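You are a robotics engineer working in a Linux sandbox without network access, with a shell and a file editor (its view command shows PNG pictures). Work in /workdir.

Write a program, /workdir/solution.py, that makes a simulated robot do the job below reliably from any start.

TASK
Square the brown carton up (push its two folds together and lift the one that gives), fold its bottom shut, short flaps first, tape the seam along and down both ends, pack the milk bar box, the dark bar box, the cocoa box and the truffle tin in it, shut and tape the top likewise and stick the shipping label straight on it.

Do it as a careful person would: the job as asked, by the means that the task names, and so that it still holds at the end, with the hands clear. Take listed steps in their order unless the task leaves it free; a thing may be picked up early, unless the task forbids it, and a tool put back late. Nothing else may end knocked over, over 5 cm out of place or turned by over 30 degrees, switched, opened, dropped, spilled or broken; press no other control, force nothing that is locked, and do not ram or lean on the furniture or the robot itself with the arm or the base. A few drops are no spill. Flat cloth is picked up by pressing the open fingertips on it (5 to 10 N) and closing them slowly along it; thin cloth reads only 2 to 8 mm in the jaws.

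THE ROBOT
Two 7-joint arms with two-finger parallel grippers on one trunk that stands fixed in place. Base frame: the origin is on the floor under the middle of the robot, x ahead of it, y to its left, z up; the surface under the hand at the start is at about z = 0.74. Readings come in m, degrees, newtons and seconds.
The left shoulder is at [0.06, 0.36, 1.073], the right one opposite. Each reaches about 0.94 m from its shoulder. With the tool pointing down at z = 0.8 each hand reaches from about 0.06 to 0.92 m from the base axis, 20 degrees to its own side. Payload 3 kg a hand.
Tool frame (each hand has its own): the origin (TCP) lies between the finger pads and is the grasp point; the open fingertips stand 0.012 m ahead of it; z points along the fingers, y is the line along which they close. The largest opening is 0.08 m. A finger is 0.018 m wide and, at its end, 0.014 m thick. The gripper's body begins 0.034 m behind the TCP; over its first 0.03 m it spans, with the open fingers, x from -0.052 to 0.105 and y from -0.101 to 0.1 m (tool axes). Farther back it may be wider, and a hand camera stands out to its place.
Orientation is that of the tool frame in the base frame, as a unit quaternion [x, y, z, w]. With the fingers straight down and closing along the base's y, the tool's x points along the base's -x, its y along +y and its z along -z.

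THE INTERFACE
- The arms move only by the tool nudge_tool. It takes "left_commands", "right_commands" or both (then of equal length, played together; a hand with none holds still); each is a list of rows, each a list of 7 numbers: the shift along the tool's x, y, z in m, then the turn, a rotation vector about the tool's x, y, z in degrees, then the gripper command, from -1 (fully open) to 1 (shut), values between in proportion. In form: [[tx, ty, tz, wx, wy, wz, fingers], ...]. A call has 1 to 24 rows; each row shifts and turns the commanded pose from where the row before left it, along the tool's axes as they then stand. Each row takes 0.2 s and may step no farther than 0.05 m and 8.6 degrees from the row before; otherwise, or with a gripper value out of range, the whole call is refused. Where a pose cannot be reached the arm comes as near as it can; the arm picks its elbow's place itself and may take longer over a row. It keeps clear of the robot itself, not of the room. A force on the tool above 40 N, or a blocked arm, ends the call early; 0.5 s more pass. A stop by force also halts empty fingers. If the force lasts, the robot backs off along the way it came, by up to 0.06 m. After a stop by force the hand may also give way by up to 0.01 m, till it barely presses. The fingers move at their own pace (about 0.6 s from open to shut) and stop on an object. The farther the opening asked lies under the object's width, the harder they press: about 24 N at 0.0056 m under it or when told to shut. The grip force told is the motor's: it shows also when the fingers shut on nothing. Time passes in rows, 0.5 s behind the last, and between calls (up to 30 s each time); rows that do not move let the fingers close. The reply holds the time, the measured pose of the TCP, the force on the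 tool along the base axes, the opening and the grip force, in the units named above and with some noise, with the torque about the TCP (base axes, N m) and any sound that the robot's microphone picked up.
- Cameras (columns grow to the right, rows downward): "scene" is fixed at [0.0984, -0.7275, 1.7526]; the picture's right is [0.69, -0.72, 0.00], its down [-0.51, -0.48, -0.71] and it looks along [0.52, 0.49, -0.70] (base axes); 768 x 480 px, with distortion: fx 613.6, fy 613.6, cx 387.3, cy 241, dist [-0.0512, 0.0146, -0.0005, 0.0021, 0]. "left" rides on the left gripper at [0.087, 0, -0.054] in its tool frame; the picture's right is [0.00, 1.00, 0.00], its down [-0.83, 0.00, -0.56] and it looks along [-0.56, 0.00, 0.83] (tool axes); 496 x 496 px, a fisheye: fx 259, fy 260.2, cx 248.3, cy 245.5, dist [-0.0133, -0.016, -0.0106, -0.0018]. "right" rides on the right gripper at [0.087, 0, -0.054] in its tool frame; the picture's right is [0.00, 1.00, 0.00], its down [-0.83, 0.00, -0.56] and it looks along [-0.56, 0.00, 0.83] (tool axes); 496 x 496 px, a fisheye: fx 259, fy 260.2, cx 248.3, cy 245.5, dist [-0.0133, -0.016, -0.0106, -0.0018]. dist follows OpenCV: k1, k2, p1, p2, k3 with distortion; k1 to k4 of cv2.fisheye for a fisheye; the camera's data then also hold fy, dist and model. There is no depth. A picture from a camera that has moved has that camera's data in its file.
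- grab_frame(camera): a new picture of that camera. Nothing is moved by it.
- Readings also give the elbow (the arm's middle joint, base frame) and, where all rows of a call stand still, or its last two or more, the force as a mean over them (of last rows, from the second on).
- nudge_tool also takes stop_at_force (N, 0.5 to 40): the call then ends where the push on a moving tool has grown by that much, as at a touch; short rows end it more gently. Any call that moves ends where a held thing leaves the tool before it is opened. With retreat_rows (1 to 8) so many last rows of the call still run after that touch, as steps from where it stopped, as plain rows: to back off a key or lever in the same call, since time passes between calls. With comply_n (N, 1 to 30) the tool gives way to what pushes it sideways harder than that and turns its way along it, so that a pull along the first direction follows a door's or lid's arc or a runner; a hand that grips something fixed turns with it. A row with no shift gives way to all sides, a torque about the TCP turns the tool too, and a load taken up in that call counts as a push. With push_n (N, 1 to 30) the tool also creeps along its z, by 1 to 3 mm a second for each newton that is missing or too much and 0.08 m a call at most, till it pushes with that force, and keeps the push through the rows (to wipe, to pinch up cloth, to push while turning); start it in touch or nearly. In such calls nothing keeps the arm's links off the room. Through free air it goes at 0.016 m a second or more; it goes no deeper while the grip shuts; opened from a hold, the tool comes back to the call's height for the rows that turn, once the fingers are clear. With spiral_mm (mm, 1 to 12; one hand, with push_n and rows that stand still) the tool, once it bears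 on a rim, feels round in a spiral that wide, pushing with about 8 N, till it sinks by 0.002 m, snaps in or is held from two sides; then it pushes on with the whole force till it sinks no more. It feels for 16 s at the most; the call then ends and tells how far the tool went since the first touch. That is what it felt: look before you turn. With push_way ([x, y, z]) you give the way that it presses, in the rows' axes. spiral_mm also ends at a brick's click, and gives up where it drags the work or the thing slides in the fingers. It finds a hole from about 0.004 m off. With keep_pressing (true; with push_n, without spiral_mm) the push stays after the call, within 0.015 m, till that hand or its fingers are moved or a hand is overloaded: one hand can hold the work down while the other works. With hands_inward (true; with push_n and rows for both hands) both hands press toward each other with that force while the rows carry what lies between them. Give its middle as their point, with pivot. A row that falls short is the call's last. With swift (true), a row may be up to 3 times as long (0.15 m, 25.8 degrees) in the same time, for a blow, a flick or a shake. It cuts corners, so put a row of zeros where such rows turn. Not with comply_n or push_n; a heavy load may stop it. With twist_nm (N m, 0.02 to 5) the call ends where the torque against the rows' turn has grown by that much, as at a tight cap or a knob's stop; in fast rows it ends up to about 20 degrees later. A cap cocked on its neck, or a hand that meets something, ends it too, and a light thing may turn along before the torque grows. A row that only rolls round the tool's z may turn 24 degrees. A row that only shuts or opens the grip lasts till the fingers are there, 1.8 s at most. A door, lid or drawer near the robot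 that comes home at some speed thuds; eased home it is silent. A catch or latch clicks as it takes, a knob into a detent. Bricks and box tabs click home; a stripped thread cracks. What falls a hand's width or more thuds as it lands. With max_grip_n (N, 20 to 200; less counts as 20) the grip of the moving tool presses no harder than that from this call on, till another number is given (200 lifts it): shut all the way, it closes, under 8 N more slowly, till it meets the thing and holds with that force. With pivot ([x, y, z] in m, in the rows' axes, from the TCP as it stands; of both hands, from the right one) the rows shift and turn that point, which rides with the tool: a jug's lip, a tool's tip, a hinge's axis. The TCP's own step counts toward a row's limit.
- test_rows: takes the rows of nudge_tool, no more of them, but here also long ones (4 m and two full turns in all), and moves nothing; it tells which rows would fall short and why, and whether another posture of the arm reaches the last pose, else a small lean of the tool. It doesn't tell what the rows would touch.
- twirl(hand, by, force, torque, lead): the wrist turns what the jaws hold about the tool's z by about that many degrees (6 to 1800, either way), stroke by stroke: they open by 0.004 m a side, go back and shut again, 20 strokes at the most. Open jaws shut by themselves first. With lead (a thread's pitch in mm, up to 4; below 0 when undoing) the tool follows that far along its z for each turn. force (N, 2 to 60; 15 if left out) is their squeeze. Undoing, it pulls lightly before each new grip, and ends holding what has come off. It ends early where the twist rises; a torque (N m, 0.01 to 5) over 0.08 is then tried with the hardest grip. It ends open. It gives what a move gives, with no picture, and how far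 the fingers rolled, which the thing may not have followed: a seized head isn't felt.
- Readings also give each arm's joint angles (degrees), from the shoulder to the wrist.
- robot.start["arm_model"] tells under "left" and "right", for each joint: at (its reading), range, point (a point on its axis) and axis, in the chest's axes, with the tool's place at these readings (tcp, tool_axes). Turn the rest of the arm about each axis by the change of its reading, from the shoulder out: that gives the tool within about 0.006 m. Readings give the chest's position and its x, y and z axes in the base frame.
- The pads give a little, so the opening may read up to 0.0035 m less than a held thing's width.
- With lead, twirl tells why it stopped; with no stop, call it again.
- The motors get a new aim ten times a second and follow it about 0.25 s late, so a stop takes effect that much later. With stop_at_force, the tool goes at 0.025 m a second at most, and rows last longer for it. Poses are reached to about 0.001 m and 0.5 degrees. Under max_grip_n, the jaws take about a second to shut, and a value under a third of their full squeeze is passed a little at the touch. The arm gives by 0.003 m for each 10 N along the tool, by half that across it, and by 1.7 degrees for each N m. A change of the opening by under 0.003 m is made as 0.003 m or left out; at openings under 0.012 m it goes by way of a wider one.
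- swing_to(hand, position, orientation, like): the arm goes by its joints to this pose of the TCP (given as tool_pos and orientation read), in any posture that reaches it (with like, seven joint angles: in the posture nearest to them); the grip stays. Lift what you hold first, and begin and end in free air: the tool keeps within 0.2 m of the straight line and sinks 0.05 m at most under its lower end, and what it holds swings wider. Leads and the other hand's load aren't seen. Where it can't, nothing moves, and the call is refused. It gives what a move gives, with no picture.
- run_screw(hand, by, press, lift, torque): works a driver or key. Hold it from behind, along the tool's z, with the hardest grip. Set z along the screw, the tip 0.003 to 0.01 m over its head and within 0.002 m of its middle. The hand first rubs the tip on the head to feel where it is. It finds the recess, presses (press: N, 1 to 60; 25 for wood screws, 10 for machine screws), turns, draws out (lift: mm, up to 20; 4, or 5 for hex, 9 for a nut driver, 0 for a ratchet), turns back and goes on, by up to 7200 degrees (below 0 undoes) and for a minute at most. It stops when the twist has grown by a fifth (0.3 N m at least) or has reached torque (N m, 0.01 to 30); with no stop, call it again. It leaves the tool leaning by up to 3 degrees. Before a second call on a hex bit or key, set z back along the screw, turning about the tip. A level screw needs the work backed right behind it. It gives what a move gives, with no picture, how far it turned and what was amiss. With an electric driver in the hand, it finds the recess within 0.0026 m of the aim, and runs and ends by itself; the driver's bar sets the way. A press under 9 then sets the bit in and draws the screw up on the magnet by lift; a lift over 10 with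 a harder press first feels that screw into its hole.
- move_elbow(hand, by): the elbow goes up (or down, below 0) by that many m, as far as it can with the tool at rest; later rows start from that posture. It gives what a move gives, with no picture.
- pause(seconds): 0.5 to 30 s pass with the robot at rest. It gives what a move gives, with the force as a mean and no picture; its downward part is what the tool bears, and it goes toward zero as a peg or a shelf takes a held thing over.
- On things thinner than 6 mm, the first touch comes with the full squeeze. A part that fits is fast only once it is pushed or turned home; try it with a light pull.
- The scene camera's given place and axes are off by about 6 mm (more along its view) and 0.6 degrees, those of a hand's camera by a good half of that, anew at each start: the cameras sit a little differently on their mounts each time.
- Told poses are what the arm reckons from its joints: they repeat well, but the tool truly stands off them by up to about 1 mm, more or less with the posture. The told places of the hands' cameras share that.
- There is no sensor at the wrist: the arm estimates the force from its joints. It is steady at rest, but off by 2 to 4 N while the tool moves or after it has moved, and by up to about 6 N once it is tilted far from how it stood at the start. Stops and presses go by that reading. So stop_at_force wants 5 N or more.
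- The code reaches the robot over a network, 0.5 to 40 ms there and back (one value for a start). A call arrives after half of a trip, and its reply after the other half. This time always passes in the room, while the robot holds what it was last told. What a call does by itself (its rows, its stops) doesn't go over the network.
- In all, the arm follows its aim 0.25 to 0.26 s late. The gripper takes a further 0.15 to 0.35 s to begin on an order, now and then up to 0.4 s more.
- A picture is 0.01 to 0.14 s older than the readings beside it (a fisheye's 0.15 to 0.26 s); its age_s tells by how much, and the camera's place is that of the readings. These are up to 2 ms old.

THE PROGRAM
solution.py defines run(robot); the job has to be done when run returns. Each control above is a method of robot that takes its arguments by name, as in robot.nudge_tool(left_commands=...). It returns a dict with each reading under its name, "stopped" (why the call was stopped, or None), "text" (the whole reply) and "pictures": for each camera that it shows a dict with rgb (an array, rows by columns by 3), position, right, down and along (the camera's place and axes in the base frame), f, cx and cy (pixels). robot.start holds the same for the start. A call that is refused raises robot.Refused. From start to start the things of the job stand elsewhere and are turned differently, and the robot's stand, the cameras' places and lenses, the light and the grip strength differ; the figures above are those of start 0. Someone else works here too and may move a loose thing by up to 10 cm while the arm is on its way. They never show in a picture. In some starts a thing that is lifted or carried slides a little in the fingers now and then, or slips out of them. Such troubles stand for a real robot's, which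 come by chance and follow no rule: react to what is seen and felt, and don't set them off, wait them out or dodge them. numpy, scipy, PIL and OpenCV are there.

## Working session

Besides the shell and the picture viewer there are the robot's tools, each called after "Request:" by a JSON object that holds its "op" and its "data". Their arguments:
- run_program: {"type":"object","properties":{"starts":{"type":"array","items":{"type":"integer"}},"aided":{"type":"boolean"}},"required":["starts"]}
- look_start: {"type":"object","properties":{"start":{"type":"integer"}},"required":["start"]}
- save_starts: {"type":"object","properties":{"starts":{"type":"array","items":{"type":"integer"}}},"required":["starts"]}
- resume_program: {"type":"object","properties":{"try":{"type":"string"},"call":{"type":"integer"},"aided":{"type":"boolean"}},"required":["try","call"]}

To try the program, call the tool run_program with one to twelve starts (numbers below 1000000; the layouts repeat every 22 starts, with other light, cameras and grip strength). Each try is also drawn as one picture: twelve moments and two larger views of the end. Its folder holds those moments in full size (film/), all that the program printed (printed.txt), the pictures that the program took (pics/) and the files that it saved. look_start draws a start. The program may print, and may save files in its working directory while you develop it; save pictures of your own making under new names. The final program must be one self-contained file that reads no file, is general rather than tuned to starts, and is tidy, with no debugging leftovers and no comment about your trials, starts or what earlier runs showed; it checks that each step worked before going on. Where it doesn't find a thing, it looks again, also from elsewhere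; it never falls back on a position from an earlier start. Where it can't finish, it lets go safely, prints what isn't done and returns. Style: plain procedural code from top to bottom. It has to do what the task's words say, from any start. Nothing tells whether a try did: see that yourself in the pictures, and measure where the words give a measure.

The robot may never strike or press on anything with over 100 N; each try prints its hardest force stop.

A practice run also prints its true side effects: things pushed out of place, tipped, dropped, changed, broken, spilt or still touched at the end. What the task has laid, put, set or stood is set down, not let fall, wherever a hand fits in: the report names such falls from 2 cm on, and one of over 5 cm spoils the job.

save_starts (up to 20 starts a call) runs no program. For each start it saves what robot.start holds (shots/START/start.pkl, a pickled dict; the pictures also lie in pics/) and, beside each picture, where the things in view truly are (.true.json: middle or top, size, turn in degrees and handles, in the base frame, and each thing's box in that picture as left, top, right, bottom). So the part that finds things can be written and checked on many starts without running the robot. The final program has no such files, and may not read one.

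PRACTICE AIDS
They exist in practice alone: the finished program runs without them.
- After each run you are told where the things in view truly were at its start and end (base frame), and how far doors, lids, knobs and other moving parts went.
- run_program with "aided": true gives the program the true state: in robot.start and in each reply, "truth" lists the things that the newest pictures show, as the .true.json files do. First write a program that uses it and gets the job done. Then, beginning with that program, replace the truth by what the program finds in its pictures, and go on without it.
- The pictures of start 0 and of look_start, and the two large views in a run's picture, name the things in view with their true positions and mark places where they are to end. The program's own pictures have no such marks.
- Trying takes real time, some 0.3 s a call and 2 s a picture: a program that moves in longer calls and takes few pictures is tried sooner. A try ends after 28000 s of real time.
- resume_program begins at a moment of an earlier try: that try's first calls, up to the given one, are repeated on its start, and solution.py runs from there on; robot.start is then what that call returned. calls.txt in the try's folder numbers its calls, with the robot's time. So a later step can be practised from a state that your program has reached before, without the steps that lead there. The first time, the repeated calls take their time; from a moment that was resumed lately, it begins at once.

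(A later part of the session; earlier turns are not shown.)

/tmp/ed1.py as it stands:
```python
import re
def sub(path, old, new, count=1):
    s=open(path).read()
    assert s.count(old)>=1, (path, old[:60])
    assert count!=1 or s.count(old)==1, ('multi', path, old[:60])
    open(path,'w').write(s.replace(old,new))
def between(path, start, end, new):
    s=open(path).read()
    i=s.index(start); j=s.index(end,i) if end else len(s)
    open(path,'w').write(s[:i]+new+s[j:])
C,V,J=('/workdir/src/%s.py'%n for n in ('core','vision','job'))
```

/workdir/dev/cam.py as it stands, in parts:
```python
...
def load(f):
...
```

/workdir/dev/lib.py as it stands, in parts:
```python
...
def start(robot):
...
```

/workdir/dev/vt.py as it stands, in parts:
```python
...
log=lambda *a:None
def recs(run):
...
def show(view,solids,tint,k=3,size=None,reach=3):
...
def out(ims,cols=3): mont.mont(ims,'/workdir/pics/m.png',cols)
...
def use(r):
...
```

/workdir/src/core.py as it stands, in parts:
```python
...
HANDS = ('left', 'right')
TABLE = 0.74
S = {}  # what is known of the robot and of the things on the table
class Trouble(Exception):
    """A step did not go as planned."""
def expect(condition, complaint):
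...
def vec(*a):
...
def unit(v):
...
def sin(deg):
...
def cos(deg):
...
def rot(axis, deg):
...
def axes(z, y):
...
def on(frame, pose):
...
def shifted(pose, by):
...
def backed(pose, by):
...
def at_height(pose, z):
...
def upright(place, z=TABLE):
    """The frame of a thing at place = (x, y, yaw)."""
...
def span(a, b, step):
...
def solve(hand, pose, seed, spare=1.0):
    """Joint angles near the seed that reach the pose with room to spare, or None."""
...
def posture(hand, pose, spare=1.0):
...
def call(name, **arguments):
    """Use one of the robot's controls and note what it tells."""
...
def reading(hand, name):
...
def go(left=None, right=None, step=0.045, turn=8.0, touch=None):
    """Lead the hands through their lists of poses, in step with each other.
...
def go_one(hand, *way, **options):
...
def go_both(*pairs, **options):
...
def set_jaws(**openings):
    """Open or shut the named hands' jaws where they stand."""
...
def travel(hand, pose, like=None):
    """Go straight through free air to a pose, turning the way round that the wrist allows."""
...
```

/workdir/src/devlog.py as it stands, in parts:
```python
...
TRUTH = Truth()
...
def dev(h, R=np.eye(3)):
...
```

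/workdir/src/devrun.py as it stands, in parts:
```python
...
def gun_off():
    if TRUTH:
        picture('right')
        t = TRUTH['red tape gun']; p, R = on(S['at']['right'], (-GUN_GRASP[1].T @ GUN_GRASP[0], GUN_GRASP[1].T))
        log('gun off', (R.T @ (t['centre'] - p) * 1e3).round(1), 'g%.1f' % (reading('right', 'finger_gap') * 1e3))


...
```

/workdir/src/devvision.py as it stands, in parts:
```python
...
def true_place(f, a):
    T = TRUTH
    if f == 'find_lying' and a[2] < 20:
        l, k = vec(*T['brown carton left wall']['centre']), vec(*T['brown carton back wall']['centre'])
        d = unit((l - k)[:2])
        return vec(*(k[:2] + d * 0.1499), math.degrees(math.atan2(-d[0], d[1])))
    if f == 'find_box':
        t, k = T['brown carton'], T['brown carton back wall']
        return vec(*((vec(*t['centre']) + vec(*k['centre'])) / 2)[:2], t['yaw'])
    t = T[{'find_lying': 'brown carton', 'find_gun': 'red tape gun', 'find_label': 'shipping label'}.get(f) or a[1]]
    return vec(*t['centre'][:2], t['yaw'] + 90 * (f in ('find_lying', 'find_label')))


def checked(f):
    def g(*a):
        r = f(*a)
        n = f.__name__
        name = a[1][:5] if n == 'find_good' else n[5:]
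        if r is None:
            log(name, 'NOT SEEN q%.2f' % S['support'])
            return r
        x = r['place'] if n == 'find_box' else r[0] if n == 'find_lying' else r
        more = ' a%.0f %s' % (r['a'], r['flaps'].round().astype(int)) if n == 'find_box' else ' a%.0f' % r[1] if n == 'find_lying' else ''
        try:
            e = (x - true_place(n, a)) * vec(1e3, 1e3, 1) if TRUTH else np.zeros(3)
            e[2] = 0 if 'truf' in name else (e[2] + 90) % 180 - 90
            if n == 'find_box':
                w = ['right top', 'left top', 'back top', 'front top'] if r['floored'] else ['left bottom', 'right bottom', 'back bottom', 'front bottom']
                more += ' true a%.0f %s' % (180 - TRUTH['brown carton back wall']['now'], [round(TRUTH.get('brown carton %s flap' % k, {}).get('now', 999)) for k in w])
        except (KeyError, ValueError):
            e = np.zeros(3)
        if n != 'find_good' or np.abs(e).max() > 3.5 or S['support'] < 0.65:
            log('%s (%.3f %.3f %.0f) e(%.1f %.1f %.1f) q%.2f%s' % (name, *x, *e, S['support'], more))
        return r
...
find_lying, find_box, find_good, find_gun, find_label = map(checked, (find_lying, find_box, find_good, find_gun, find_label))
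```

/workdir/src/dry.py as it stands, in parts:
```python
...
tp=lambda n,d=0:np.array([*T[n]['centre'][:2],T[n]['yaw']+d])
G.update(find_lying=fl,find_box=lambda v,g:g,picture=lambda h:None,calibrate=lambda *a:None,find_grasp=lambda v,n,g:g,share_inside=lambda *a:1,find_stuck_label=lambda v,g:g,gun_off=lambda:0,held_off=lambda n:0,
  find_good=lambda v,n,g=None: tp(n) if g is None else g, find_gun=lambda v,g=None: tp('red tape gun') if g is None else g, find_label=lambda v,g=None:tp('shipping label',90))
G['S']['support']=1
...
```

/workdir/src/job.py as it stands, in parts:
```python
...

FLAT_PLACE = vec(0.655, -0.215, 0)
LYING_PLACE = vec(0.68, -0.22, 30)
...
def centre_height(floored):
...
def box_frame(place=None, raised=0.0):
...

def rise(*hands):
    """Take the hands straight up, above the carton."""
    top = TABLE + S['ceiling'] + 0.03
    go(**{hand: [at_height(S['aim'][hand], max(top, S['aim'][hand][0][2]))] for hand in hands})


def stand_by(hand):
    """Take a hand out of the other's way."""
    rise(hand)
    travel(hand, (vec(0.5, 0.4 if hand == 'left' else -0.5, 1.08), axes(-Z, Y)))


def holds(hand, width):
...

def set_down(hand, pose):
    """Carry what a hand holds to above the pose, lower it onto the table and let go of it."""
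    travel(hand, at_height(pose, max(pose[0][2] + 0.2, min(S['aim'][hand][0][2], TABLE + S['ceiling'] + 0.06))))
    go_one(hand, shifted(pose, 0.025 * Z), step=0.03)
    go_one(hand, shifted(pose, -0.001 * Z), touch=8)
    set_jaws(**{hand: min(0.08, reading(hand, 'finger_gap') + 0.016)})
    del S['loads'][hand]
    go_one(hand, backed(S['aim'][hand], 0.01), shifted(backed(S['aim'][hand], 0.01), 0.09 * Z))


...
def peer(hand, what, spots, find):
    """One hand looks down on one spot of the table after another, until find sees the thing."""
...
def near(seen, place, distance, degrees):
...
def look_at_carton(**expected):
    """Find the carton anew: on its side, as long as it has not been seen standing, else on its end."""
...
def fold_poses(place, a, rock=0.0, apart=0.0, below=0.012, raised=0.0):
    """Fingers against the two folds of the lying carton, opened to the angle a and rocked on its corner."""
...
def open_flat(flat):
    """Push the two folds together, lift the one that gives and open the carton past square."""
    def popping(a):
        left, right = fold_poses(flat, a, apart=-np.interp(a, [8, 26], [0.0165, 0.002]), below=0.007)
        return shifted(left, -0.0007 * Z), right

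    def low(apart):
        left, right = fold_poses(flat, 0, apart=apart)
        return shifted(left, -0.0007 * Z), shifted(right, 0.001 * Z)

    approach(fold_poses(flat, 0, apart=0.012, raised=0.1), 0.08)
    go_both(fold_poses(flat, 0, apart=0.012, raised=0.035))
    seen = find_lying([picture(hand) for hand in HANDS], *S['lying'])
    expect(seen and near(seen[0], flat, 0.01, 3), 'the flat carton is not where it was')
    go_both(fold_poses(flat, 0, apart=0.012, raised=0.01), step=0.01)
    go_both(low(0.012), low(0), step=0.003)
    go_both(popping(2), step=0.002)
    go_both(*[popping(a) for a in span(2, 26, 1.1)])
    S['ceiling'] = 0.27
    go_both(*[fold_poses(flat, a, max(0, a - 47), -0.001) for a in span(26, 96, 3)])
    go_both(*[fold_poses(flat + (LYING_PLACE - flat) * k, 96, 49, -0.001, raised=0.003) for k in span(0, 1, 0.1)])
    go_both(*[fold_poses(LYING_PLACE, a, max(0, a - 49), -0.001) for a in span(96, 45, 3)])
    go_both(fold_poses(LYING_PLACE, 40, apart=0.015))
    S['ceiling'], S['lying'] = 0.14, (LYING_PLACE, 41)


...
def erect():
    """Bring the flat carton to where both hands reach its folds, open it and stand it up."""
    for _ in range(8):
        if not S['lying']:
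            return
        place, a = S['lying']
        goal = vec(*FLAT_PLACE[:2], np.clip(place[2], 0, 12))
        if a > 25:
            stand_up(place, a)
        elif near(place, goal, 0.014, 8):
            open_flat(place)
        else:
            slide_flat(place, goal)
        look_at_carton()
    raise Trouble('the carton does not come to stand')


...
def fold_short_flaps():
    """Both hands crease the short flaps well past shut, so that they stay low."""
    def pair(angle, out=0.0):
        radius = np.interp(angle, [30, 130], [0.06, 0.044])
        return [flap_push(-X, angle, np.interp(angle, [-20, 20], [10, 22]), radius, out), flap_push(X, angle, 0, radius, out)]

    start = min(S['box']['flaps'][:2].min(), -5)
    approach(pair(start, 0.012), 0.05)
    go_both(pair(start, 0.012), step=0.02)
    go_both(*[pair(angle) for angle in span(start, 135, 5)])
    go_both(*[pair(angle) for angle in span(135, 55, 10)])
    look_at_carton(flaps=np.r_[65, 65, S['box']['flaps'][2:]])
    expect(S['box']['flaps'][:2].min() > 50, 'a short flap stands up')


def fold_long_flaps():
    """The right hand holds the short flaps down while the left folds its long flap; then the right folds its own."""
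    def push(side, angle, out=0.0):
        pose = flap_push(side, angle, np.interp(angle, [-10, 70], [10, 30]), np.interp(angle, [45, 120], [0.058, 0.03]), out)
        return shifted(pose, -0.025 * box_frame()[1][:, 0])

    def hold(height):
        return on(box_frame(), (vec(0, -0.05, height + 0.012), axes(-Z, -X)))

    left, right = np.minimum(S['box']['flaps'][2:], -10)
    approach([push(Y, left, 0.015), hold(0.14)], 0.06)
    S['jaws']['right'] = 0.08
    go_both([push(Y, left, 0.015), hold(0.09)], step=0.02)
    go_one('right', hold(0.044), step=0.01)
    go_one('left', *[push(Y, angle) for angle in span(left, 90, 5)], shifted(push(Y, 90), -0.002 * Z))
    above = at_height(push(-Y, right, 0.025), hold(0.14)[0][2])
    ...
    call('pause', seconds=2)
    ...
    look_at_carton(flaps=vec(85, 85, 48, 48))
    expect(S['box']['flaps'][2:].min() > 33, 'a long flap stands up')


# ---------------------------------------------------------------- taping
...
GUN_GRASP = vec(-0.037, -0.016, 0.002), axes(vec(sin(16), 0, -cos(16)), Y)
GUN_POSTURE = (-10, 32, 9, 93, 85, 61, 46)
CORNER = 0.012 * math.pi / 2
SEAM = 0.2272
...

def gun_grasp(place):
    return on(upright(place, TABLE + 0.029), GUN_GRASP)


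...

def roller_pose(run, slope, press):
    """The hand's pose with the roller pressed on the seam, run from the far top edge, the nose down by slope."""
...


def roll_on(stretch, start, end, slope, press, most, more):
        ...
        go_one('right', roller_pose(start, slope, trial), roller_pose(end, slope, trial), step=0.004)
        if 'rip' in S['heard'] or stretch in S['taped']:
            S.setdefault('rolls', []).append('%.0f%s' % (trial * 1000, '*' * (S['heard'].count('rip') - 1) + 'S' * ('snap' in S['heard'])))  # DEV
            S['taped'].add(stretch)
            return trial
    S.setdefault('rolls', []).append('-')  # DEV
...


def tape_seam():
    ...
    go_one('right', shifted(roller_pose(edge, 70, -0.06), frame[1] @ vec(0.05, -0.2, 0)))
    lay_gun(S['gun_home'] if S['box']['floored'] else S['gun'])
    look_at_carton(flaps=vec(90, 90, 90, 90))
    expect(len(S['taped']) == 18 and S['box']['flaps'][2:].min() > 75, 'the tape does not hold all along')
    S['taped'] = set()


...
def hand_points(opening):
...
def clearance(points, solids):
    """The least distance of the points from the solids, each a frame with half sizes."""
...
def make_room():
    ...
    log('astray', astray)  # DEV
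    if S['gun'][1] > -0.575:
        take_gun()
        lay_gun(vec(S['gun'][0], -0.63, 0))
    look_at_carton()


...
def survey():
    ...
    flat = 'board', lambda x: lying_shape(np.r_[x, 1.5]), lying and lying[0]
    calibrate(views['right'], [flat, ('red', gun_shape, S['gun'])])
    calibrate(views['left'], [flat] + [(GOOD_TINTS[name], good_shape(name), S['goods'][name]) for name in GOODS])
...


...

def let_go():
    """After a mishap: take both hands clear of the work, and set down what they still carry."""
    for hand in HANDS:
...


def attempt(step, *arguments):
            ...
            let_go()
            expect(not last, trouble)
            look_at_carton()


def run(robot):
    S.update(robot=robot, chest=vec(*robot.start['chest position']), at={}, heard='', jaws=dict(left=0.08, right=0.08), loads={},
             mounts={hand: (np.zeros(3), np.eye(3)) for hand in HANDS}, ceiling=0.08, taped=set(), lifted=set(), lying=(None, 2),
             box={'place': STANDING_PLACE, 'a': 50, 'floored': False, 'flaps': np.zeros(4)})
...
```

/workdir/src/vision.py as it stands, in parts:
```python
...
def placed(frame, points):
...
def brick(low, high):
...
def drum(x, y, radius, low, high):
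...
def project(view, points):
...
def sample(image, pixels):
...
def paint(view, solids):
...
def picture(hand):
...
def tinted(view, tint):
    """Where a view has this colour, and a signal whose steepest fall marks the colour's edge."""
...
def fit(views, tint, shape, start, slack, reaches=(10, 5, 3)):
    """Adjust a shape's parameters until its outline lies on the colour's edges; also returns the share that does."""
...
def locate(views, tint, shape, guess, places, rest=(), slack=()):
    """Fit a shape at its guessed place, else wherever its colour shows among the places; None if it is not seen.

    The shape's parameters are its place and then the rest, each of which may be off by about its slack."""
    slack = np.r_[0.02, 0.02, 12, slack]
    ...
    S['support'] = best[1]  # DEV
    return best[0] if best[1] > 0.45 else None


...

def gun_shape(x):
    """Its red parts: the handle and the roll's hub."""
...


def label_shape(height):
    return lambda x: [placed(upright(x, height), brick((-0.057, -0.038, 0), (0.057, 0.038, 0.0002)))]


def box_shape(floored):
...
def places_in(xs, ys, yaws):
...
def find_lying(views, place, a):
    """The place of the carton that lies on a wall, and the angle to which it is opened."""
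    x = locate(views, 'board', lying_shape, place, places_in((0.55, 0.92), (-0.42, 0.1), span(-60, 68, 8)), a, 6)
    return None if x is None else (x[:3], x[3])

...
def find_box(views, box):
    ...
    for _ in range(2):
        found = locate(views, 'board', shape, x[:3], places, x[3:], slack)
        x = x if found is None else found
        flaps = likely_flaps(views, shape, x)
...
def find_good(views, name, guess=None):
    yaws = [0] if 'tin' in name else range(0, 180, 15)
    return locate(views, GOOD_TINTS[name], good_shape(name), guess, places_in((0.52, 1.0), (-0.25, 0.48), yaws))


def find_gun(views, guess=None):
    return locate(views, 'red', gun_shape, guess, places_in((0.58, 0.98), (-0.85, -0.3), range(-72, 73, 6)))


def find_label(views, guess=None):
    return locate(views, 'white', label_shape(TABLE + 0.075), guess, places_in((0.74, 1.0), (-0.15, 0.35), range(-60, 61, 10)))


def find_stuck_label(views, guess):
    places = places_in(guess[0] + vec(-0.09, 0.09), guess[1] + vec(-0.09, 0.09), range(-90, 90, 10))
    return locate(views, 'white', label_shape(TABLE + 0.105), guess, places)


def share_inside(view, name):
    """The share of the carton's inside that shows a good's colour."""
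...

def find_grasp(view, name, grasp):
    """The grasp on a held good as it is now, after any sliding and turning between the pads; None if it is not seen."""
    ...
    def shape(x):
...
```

View /workdir/pics/m.png

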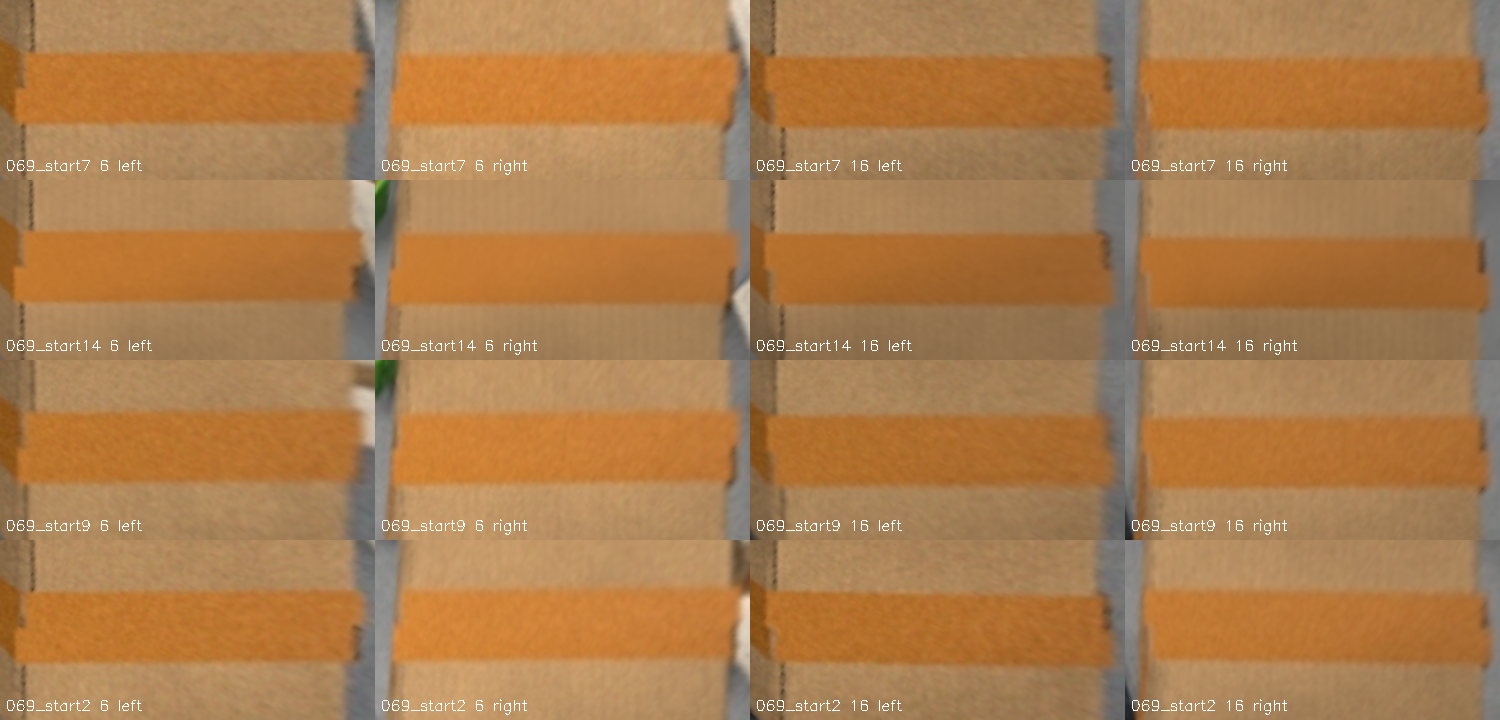

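```bash
cd /workdir; cat > /tmp/t27.py <<'EOF'
exec(open('/workdir/dev/vt.py').read())
R=recs('069_start10'); rs=[r for r in R if r['call'] in (466,467,468,469,470)]
views=[use(r) for r in rs]; print([r['call'] for r in rs],S['box'])
b=S['box']; shape=box_shape(True); x=np.r_[b['place'],b['a'],b['flaps']]
x,q=fit(views,'board',shape,x,np.r_[0.02,0.02,12,3,6,6,6,6]); print(x,q)
angles=span(-90,90,8); i=4
trials=[shape(np.r_[x[:i],a,x[i+1:]]) for a in angles]
for view in views:
    gain=(2*tinted(view,'board')[0]-view['free'])*(1-paint(view,trials[0][:i-3]+trials[0][i-2:]))
    print([(int(a),int((gain*paint(view,[s[i-3]])).sum())) for a,s in zip(angles,trials) if a>-10])
out([show(v,shape(x),'board') for v in views]+[show(v,shape(np.r_[x[:4],33,x[5:]]),'board') for v in views],4)

def depth(view,points):
    px=project(view,placed(box_frame(),points))
    return np.log((sample(view['rgb'][...,0],px).mean(-1)+.05)/(sample(view['rgb'][...,2],px).mean(-1)+.05))
for run in sorted(glob.glob('/workdir/runs/06[89]*')):
    R=recs(run.split('/')[-1])
    for ph in ((6,16) if '069' in run else (7,17)):
        try: rs=[[r for r in R if r['phase']==ph and r['hand']==h and r['jaws']>0.078][-1] for h in HANDS]
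        except IndexError: continue
        vs=[use(r) for r in rs]
        spots=np.array([(u,0,0.0528) for u in np.linspace(1,-1,25)[1::2]*0.1136]+[(-0.114,0,0.0528-d) for d in (0.011,0.029,0.047)])
        def line(v,lo,hi): return depth(v,spots[:,None]+np.linspace(lo,hi,8)[:,None]*Y)
        d=line(vs[0],-0.014,0.014)-line(vs[0],0.036,0.06); n=line(vs[0],-0.06,-0.036)-line(vs[0],0.036,0.06)
        print(run[-11:],ph,'top min %.2f'%d[:12].min(),'wall',d[12:].round(2),'neg %.2f %.2f'%(np.abs(n[:12]).max(),np.abs(n[12:]).max()))
EOF
python3 /tmp/t27.py
```

```text
[468, 470] {'place': array([  0.641,  -0.167, -36.371]), 'a': np.float64(91.86013829902384), 'floored': True, 'flaps': array([ 65.   ,  65.   , -29.338, -39.139])}
[  0.641  -0.167 -37.034  91.9    33.46   65.697 -30.241 -38.692] 0.9012048192771084
[(-3, 0), (3, 0), (11, 0), (19, 0), (27, 0), (35, 0), (43, 0), (50, 0), (58, 0), (66, 0), (74, 0), (82, 0), (90, 0)]
[(-3, -1010), (3, -510), (11, -10), (19, -4), (27, 0), (35, 0), (43, 0), (50, 0), (58, 0), (66, 0), (74, 0), (82, 0), (90, 0)]
/068_start0 7 top min 0.60 wall [0.91 0.89 0.86] neg 0.28 0.02
/068_start0 17 top min 0.57 wall [0.74 0.68 0.55] neg 0.18 0.01
/068_start2 7 top min 0.60 wall [0.93 0.93 0.84] neg 0.17 0.01
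/068_start8 7 top min 0.55 wall [0.89 0.85 0.86] neg 0.24 0.02
/068_start8 17 top min 0.50 wall [0.73 0.65 0.51] neg 0.24 0.02
/069_start1 6 top min 0.56 wall [0.88 0.82 0.84] neg 0.28 0.02
/069_start1 16 top min 0.54 wall [0.75 0.6  0.48] neg 0.18 0.02
069_start10 6 top min 0.54 wall [0.81 0.87 0.66] neg 0.15 0.02
069_start10 16 top min -0.04 wall [-0.    0.    0.45] neg 0.11 0.04
069_start14 6 top min 0.56 wall [0.88 0.82 0.84] neg 0.28 0.02
069_start14 16 top min 0.54 wall [0.75 0.6  0.48] neg 0.18 0.02
/069_start2 6 top min 0.58 wall [0.96 0.91 0.89] neg 0.24 0.02
/069_start2 16 top min 0.62 wall [0.95 0.88 0.88] neg 0.11 0.03
/069_start4 6 top min 0.58 wall [0.85 0.81 0.79] neg 0.26 0.01
/069_start4 16 top min -0.03 wall [-0.01  0.    0.29] neg 0.09 0.01
/069_start5 6 top min 0.55 wall [0.84 0.81 0.84] neg 0.22 0.01
/069_start5 16 top min 0.53 wall [0.73 0.61 0.48] neg 0.13 0.01
/069_start7 6 top min 0.62 wall [0.88 0.8  0.85] neg 0.22 0.03
/069_start7 16 top min 0.60 wall [0.76 0.63 0.49] neg 0.16 0.04
/069_start9 6 top min 0.61 wall [0.91 0.92 0.78] neg 0.19 0.03
/069_start9 16 top min 0.62 wall [0.86 0.89 0.84] neg 0.13 0.03
```

View /workdir/pics/m.png

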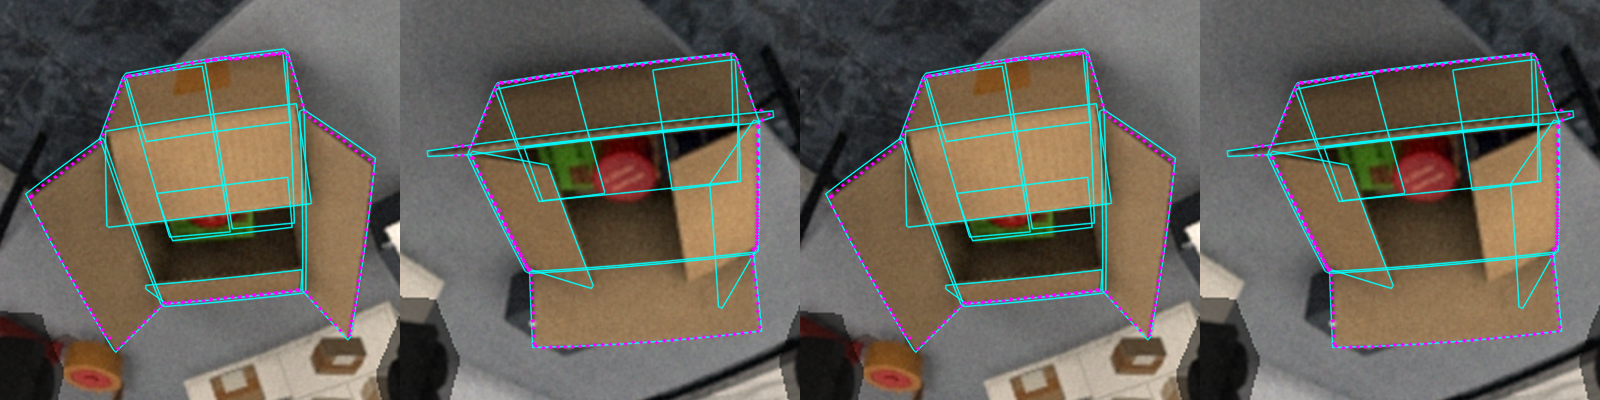

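```bash
cd /workdir
cat > /tmp/t28.py <<'EOF'
exec(open('/workdir/dev/vt.py').read())
st=pickle.load(open('/workdir/shots/11/start.pkl','rb'))
S['model']={h:{k:np.array(v) for k,v in st['arm_model'][h].items()} for h in HANDS}; S['chest']=vec(*st['chest position'])
for x,y in ((0.641,-0.215),(0.655,-0.215),(0.669,-0.215),(0.655,-0.229),(0.665,-0.225),(0.645,-0.205),(0.645,-0.195)):
    print(x,y,[(yaw,''.join('.' if posture(h,fold_poses(vec(x,y,yaw),a,max(0,a-47))[i],0.3) is not None else 'X' for i,h in enumerate(HANDS) for a in (0,70,96))) for yaw in (-8,-4,0,4,8,16,22)])
EOF
python3 /tmp/t28.py
```

```text
0.641 -0.215 [(-8, '......'), (-4, '......'), (0, '......'), (4, '......'), (8, '......'), (16, '......'), (22, '......')]
0.655 -0.215 [(-8, '......'), (-4, '......'), (0, '......'), (4, '......'), (8, '......'), (16, '......'), (22, '......')]
0.669 -0.215 [(-8, '..X...'), (-4, '..X...'), (0, '..X...'), (4, '......'), (8, '......'), (16, '......'), (22, '......')]
0.655 -0.229 [(-8, '..X...'), (-4, '..X...'), (0, '......'), (4, '......'), (8, '......'), (16, '......'), (22, '......')]
0.665 -0.225 [(-8, '..X...'), (-4, '..X...'), (0, '..X...'), (4, '..X...'), (8, '......'), (16, '......'), (22, '......')]
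0.645 -0.205 [(-8, '......'), (-4, '......'), (0, '......'), (4, '......'), (8, '......'), (16, '......'), (22, '......')]
0.645 -0.195 [(-8, '......'), (-4, '......'), (0, '......'), (4, '......'), (8, '......'), (16, '......'), (22, '......')]
```

```bash
cd /workdir; cat > /tmp/e.py <<'EOF'
exec(open('/tmp/ed1.py').read())
sub(J,"FLAT_PLACE = vec(0.655, -0.215, 0)","FLAT_SPOT = vec(0.65, -0.21)")
sub(J,"goal = vec(*FLAT_PLACE[:2], np.clip(place[2], 0, 12))","goal = vec(*FLAT_SPOT, np.clip(place[2], 5, 12))")
sub(J,"near(place, goal, 0.014, 8)","near(place, goal, 0.012, 8)")
sub(J,"max(0, a - 49), -0.001) for a in span(96, 45, 3)]","max(0, a - 49), -0.001, raised=0.003) for a in span(96, 45, 3)]")
sub(J,"go_both(fold_poses(LYING_PLACE, 40, apart=0.015))","go_both(fold_poses(LYING_PLACE, 40, apart=0.015, raised=0.003))")
sub(J,"S['box']['flaps'][:2].min() > 50","S['box']['flaps'][:2].min() > 18")
between(J,"def rise(","def stand_by",'''def rise(*hands):
    """Take the hands up above the carton, and nearer to the trunk where the arm would be stretched."""
    tops = {hand: at_height(S['aim'][hand], max(TABLE + S['ceiling'] + 0.03, S['aim'][hand][0][2])) for hand in hands}
    for hand in hands:
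        for _ in range(6):
            if solve(hand, tops[hand], reading(hand, 'joint angles'), 0) is None:
                tops[hand] = shifted(tops[hand], -0.015 * X)
    go(**{hand: [top] for hand, top in tops.items()})


''')
sub(J,"    go_one(hand, shifted(pose, 0.025 * Z), step=0.03)\n    go_one(hand, shifted(pose, -0.001 * Z), touch=8)","    go_one(hand, shifted(pose, 0.035 * Z), step=0.03)\n    go_one(hand, shifted(pose, -0.001 * Z), touch=8)")
# vision
sub(V,'''    """Fit a shape at its guessed place, else wherever its colour shows among the places; None if it is not seen.

    The shape's parameters are its place and then the rest, each of which may be off by about its slack."""''','''    """Fit a shape at its guessed place, else wherever its colour shows among the places.

    Its parameters are its place and then the rest, each of which may be off by about its slack.
    Returns them, or None if it is not seen, and the share of its outline that is."""''')
sub(V,"    return best[0] if best[1] > 0.45 else None","    return best if best[1] > 0.45 else (None, 0)")
sub(V,"span(-60, 68, 8)), a, 6)\n","span(-60, 68, 8)), a, 6)[0]\n")
sub(V,"places, x[3:], slack)\n","places, x[3:], slack)[0]\n")
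sub(V,"(-0.25, 0.48), yaws))\n","(-0.25, 0.48), yaws))[0]\n")
sub(V,"range(-60, 61, 10)))\n","range(-60, 61, 10)))[0]\n")
sub(V,"guess, places)\n\n\ndef share_inside","guess, places)[0]\n\n\ndef share_inside")
between(V,"def gun_shape","def label_shape",'''def gun_shape(face):
    """Its red parts: the handle, and as much of the roll's hub as shows with this face up."""
    handle = np.vstack([brick((-0.153, -0.024, -0.014), (-0.025, -0.008, 0.014)), brick((-0.15, -0.027, -0.014), (-0.028, -0.005, 0.014)),
                        brick((-0.15, -0.024, -0.017), (-0.028, -0.008, 0.017))])
    hub = drum(0.038, 0.01, 0.0345, 0.024 * face, 0.026 * face)
    solids = (handle, hub) if face > 0 else (np.minimum(handle, (-0.036, 1, 1)), np.maximum(hub[hub[:, 1] > 0.02], (-1, 0.022, -1)))
    return lambda x: [placed(gun_frame(x, face), solid) for solid in solids]


''')
between(V,"def find_gun","def find_label",'''def find_gun(views, guess=None):
    """The gun's place, and its face: 1 where it lies on its side plate, -1 where that is on top."""
    places, best = places_in((0.55, 1.0), (-0.95, 0.05), range(-180, 180, 6)), (None, 0.5)
    for face in (1, -1):
        place, support = locate(views, 'red', gun_shape(face), guess and guess[0], places)
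        log('   face', face, place, '%.2f' % support)  # DEV
        best = max(best, ((place, face), support), key=lambda result: result[1])
        S['support'] = best[1]  # DEV
        if support > 0.8:
            break
    return best[0]


''')
sub(V,"def find_grasp(",'''def bare_stretches(view):
    """The stretches of the seam and the near wall whose colour is no deeper than that of the board beside them."""
    def depth(across):
        pixels = project(view, placed(box_frame(), spots[:, None] + across[:, None] * Y))
        red, blue = (sample(view['rgb'][..., i], pixels).mean(1) + 0.05 for i in (0, 2))
        return np.log(red / blue)

    spots = np.array([(SEAM * (5.5 - i) / 12, 0, 0.0528) for i in range(12)] + [(-0.114, 0, 0.042 - 0.018 * i) for i in range(3)])
    return set(3 + np.flatnonzero(depth(span(-0.014, 0.014, 0.004)) - depth(span(0.036, 0.06, 0.004)) < 0.28))


def find_grasp(''')
between(J,"def gun_grasp","def roller_pose",'''def gun_frame(place, face=1):
    if face > 0:
        return upright(place, TABLE + 0.029)
    return on(upright(place, TABLE + 0.027), (np.zeros(3), rot(Y, -4) @ rot(X, 180)))


def gun_grasp(place):
    return on(gun_frame(place), GUN_GRASP)


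def look_at_gun():
    spots = [(0.75, -0.6), (0.8, -0.42), (0.75, -0.75), (0.86, -0.25), (0.62, -0.5)]
    if S['gun']:
        spots.insert(0, np.clip(S['gun'][0][:2], (0.62, -0.75), (0.84, -0.25)))
    S['gun'] = peer('right', 'the tape gun', spots, lambda views: find_gun(views, S['gun']))


def is_free(pose):
    """Can the right hand get down to this pose, clear of the carton?"""
    points = placed(pose, hand_points(0.05))
    carton = [] if S['lying'] else [(upright(S['box']['place']), vec(0.12, 0.085, 2 * centre_height(S['box']['floored'])))]
    return clearance(points, carton) > 0.005 and all(posture('right', backed(pose, by), 0.4) is not None for by in (0, 0.12))


def grip_gun(grasp):
    """Shut the right jaws on the gun's handle by this grasp; False if it is not where it was, or is not caught."""
    place, face = S['gun']
    pose = on(gun_frame(place, face), grasp)
    S['jaws']['right'] = 0.05
    travel('right', at_height(backed(pose, 0.12), max(S['aim']['right'][0][2], TABLE + 0.15)))
    go_one('right', backed(pose, 0.12), backed(pose, 0.05))
    seen = find_gun([picture('right')], S['gun'])
    if seen and near(seen[0], place, 0.008, 4):
        S['gun'], pose = seen, on(gun_frame(seen[0], face), grasp)
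        if go_one('right', backed(pose, 0.04), pose, touch=10):
            set_jaws(right=0)
            log('gun grip', dev('right'))  # DEV
            if holds('right', 0.0215):
                S['loads']['right'] = pose
                return True
            set_jaws(right=0.05)
    go_one('right', backed(S['aim']['right'], 0.06))
    return False


def right_gun():
    """Lift a gun that lies amiss by its butt, so that it swings down between the pads, and lay it down on its plate."""
    place, face = S['gun']
    frame = gun_frame(place, face)
    options = [(way, pitch) for pitch in (0, 25, -25) for way in (face, -face)]
    grasps = [(vec(-0.138, -0.016, 0.002 * face), axes(vec(sin(pitch), 0, -face * cos(pitch)), way * Y)) for way, pitch in options]
    free = [(way, grasp) for (way, _), grasp in zip(options, grasps)
            if is_free(on(frame, grasp)) and posture('right', shifted(on(frame, grasp), 0.32 * Z), 0.4) is not None]
    expect(free, 'the tape gun lies where it cannot be taken')
    way, grasp = free[0]
    if grip_gun(grasp):
        end = gun_frame(GUN_PARKING)
        arc = [on(end, (vec(0.152 - 0.29 * cos(a), -0.016, 0.29 * sin(a) + 0.002), axes(vec(sin(a / 3), 0, -cos(a / 3)), way * Y)))
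               for a in span(80, 0, 3)]
        go_one('right', shifted(S['aim']['right'], 0.32 * Z), step=0.02)
        hang_off()  # DEV
        travel('right', at_height(arc[0], S['aim']['right'][0][2]))
        hang_off()  # DEV
        for part in (arc[:5], arc[5:10], arc[10:-2]):  # DEV
            go_one('right', *part, step=0.02); hang_off()  # DEV
        go_one('right', *arc[-2:], touch=10)
        hang_off()  # DEV
        S['gun'] = GUN_PARKING, 1
        release('right')


def take_gun():
    for _ in range(5):
        place, face = S['gun']
        if face < 0 or not is_free(gun_grasp(place)):
            right_gun()
        elif grip_gun(GUN_GRASP):
            S.setdefault('gun_home', S['gun'][0])
            go_one('right', shifted(S['aim']['right'], 0.03 * Z), step=0.01)
            go_one('right', shifted(S['aim']['right'], 0.12 * Z), step=0.02)
            expect(holds('right', 0.0215), 'the tape gun has slipped')
            return
        look_at_gun()
    raise Trouble('the tape gun could not be taken')


def lay_gun(place):
    set_down('right', gun_grasp(place))
    S['gun'] = place, 1
    look_at_gun()
    expect(near(S['gun'][0], place, 0.03, 20), 'the tape gun does not lie where it should')


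''')
sub(J,"CORNER = 0.012 *","GUN_PARKING = vec(0.7, -0.63, 0)\nCORNER = 0.012 *")
sub(J,'''    set_jaws(**{hand: min(0.08, reading(hand, 'finger_gap') + 0.016)})
    del S['loads'][hand]
    go_one(hand, backed(S['aim'][hand], 0.01), shifted(backed(S['aim'][hand], 0.01), 0.09 * Z))
''','''    release(hand)
''')
sub(J,"def set_down(",'''def release(hand):
    set_jaws(**{hand: min(0.08, reading(hand, 'finger_gap') + 0.016)})
    del S['loads'][hand]
    go_one(hand, backed(S['aim'][hand], 0.01), shifted(backed(S['aim'][hand], 0.01), 0.09 * Z))


def set_down(''')
sub(J,'''        if 'rip' in S['heard'] or stretch in S['taped']:
''','''        S['bare'] -= set(range(stretch, stretch + S['heard'].count('rip')))
        if stretch not in S['bare']:
''')
sub(J,"            S['taped'].add(stretch)\n","")
sub(J,'''    lay_gun(S['gun_home'] if S['box']['floored'] else S['gun'])
    look_at_carton(flaps=vec(90, 90, 90, 90))
    expect(len(S['taped']) == 18 and S['box']['flaps'][2:].min() > 75, 'the tape does not hold all along')
    S['taped'] = set()
''','''    lay_gun(S['gun_home'] if S['box']['floored'] else S['gun'][0])
    look_at_carton(flaps=vec(90, 90, 90, 90))
    S['bare'] = S['bare'] & {0, 1, 2} | bare_stretches(picture('left'))
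    expect(not S['bare'] and S['box']['flaps'][2:].min() > 75, 'the tape does not hold all along')
''')
sub(J,'''    expect(S['box']['flaps'][2:].min() > 33, 'a long flap stands up')
''','''    expect(S['box']['flaps'][2:].min() > 33, 'a long flap stands up')
    S['bare'] = set(range(18))
''')
sub(J," taped=set(),","")
sub(J,'''    if S['gun'][1] > -0.575:
        take_gun()
        lay_gun(vec(S['gun'][0], -0.63, 0))
''','''    if S['gun'][0][1] > -0.575:
        take_gun()
        lay_gun(vec(S['gun'][0][0], -0.63, 0))
''')
sub(J,"('red', gun_shape, S['gun'])","('red', gun_shape(1), S['gun'] and S['gun'][0])")
sub(J,'''            expect(not last, trouble)
            look_at_carton()
''','''            expect(not last, trouble)
            look_at_carton()
            if had_gun:
                look_at_gun()
''')
sub(J,'''            let_go()
''','''            had_gun = 'right' in S['loads']
            let_go()
''')
D='/workdir/src/devvision.py'
sub(D,"r[0] if n == 'find_lying' else r","r[0] if n in ('find_lying', 'find_gun') else r")
sub(D,"if n == 'find_lying' else ''","if n == 'find_lying' else ' face %d' % r[1] if n == 'find_gun' else ''")
sub(D,"f == 'find_lying' and a[2] < 20:","f == 'find_lying' and TRUTH['brown carton left wall']['now'] < 20:")
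open('/workdir/src/devrun.py','a').write('''

def hang_off():
    if TRUTH:
        call('grab_frame', camera='scene'); t = TRUTH['red tape gun']
        d = unit(vec(*t['centre']) - t['handles'][0])
        log('hang', S['at']['right'][0], 'dir', d, 'tilt', t['tilt'], 'yaw', t['yaw'], 'handle-tcp %.1f' % (1e3 * np.linalg.norm(t['handles'][0] - S['at']['right'][0])), 'age %.0f' % (S['reply']['time_s'] - t['t']), dev('right'))
''')
sub('/workdir/src/devrun.py',"log('gun off', (R.T @ (t['centre'] - p) * 1e3).round(1),","log('gun off', (R.T @ (t['centre'] - p) * 1e3).round(1), (R.T @ (t['handles'][0] - p) * 1e3 + (94, 16, 0)).round(1),")
R='/workdir/src/dry.py'
sub(R,"find_gun=lambda v,g=None: tp('red tape gun') if g is None else g","find_gun=lambda v,g=None: (tp('red tape gun'),1) if g is None else g,bare_stretches=lambda v:set(),hang_off=lambda:0")
EOF
python3 /tmp/e.py; cat > /tmp/t29.py <<'EOF'
exec(open('/workdir/dev/vt.py').read())
ims=[]
for run in sys.argv[1:]:
    for r in recs(run):
        if r['hand']=='right' and r['phase'] in (6,16) and 0.03<r['jaws']<0.07:
            t=r['truth']['red tape gun']; v=use(r); o=[]
            log=lambda *a:o.append(a[-1])
            t0=time.time(); g=find_gun([v],None)
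            tr=vec(*t['centre'][:2],t['yaw'])
            print(run,r['call'],t['tilt'],o,g and (((g[0]-tr)*vec(1e3,1e3,1)).round(1),g[1]),'%.1fs'%(time.time()-t0))
            if g and t['tilt']>90 and len(ims)<3: ims.append(show(v,gun_shape(g[1])(g[0]),'red'))
out(ims,3)
EOF
python3 /tmp/t29.py 069_start10 069_start4 069_start5 | cut -c1-140
```

```text
069_start10 200 0 ['0.93'] (array([  73.8,   26.9, -160.9]), 1) 0.3s
069_start10 264 0 ['0.96'] (array([-3.3,  0. ,  0.5]), 1) 0.3s
069_start10 557 0 ['0.93'] (array([  73.4,   26.1, -162.5]), 1) 0.3s
069_start10 576 176 ['0.77', '0.86'] (array([11.4,  6. ,  0.9]), -1) 0.6s
069_start10 581 176 ['0.52', '0.92'] (array([-1. , -0.6, -1.1]), -1) 0.6s
069_start10 585 176 ['0.91'] (array([-162.9,  -65.3, -180.4]), 1) 0.3s
069_start10 591 176 ['0.52', '0.92'] (array([-1.5, -0.5, -1.4]), -1) 0.6s
069_start10 595 176 ['0.85'] (array([-164.7,  -66.6, -179.7]), 1) 0.3s
069_start10 601 176 ['0.52', '0.92'] (array([-1.4, -0.4, -1.2]), -1) 0.6s
069_start10 605 176 ['0.90'] (array([-163.6,  -61.9, -180.6]), 1) 0.3s
069_start10 610 176 ['0.52', '0.92'] (array([-1.1, -0.1, -1.2]), -1) 0.6s
069_start10 624 176 ['0.88'] (array([-164.7,  -63.6, -179.7]), 1) 0.3s
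069_start10 630 176 ['0.52', '0.95'] (array([-1.2, -0.4, -1.1]), -1) 0.6s
069_start10 634 176 ['0.88'] (array([-166.4,  -61.2, -179.8]), 1) 0.3s
069_start10 640 176 ['0.52', '0.95'] (array([-0.8,  0.4, -0.7]), -1) 0.6s
069_start10 644 176 ['0.91'] (array([-166. ,  -57.1, -180. ]), 1) 0.4s
069_start10 650 176 ['0.52', '0.96'] (array([-1.7, -0.4, -1.3]), -1) 0.6s
069_start10 654 176 ['0.88'] (array([-167.7,  -54.6, -179.6]), 1) 0.3s
069_start10 660 176 ['0.52', '0.95'] (array([-0.9,  0.2, -1.2]), -1) 0.6s
069_start10 674 176 ['0.93'] (array([-167.6,  -50.5, -180.4]), 1) 0.3s
069_start10 680 176 ['0.52', '0.97'] (array([-1.4, -0.2, -0.7]), -1) 0.6s
069_start10 684 176 ['0.91'] (array([-169.2,  -49.2, -179.9]), 1) 0.3s
069_start10 690 176 ['0.52', '0.96'] (array([-0.6, -0.2, -0.9]), -1) 0.6s
069_start10 694 176 ['0.82'] (array([-169.8,  -50.6, -179.2]), 1) 0.3s
069_start10 700 176 ['0.52', '0.97'] (array([-1.6, -0.1, -1.1]), -1) 0.6s
069_start10 704 176 ['0.82'] (array([-171.7,  -47.5, -179.3]), 1) 0.3s
069_start10 710 176 ['0.51', '0.99'] (array([-0.7,  0.5, -1.1]), -1) 0.6s
069_start4 185 0 ['0.97'] (array([  59.9,   41.7, -139.2]), 1) 0.2s
069_start4 249 0 ['1.00'] (array([ 54.3, -25.2, 102.8]), 1) 0.2s
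069_start4 525 0 ['0.93'] (array([  70. ,   30.5, -161.3]), 1) 0.2s
069_start4 567 176 ['0.00', '0.00'] None 0.5s
069_start4 572 176 ['0.00', '0.00'] None 0.6s
069_start4 575 176 ['0.00', '0.00'] None 0.5s
069_start4 578 176 ['0.00', '0.00'] None 0.5s
069_start4 592 176 ['0.00', '0.00'] None 0.5s
069_start4 597 176 ['0.00', '0.00'] None 0.6s
069_start4 600 176 ['0.00', '0.00'] None 0.6s
069_start4 603 176 ['0.00', '0.58'] (array([ 38.7, 223.9, 140.8]), -1) 0.6s
069_start4 617 176 ['0.00', '0.00'] None 0.5s
069_start4 622 176 ['0.00', '0.00'] None 0.6s
069_start4 625 176 ['0.00', '0.00'] None 0.6s
069_start4 628 176 ['0.00', '0.47'] None 0.6s
069_start5 181 0 ['0.93'] (array([  55.7,   51. , -143.5]), 1) 0.3s
069_start5 243 0 ['0.97'] (array([-1.5, -0.4,  0.6]), 1) 0.2s
069_start5 487 0 ['1.00'] (array([  59.3,   46.5, -152.5]), 1) 0.2s
069_start5 552 0 ['0.96'] (array([-1.9,  0.4,  0.8]), 1) 0.2s
```

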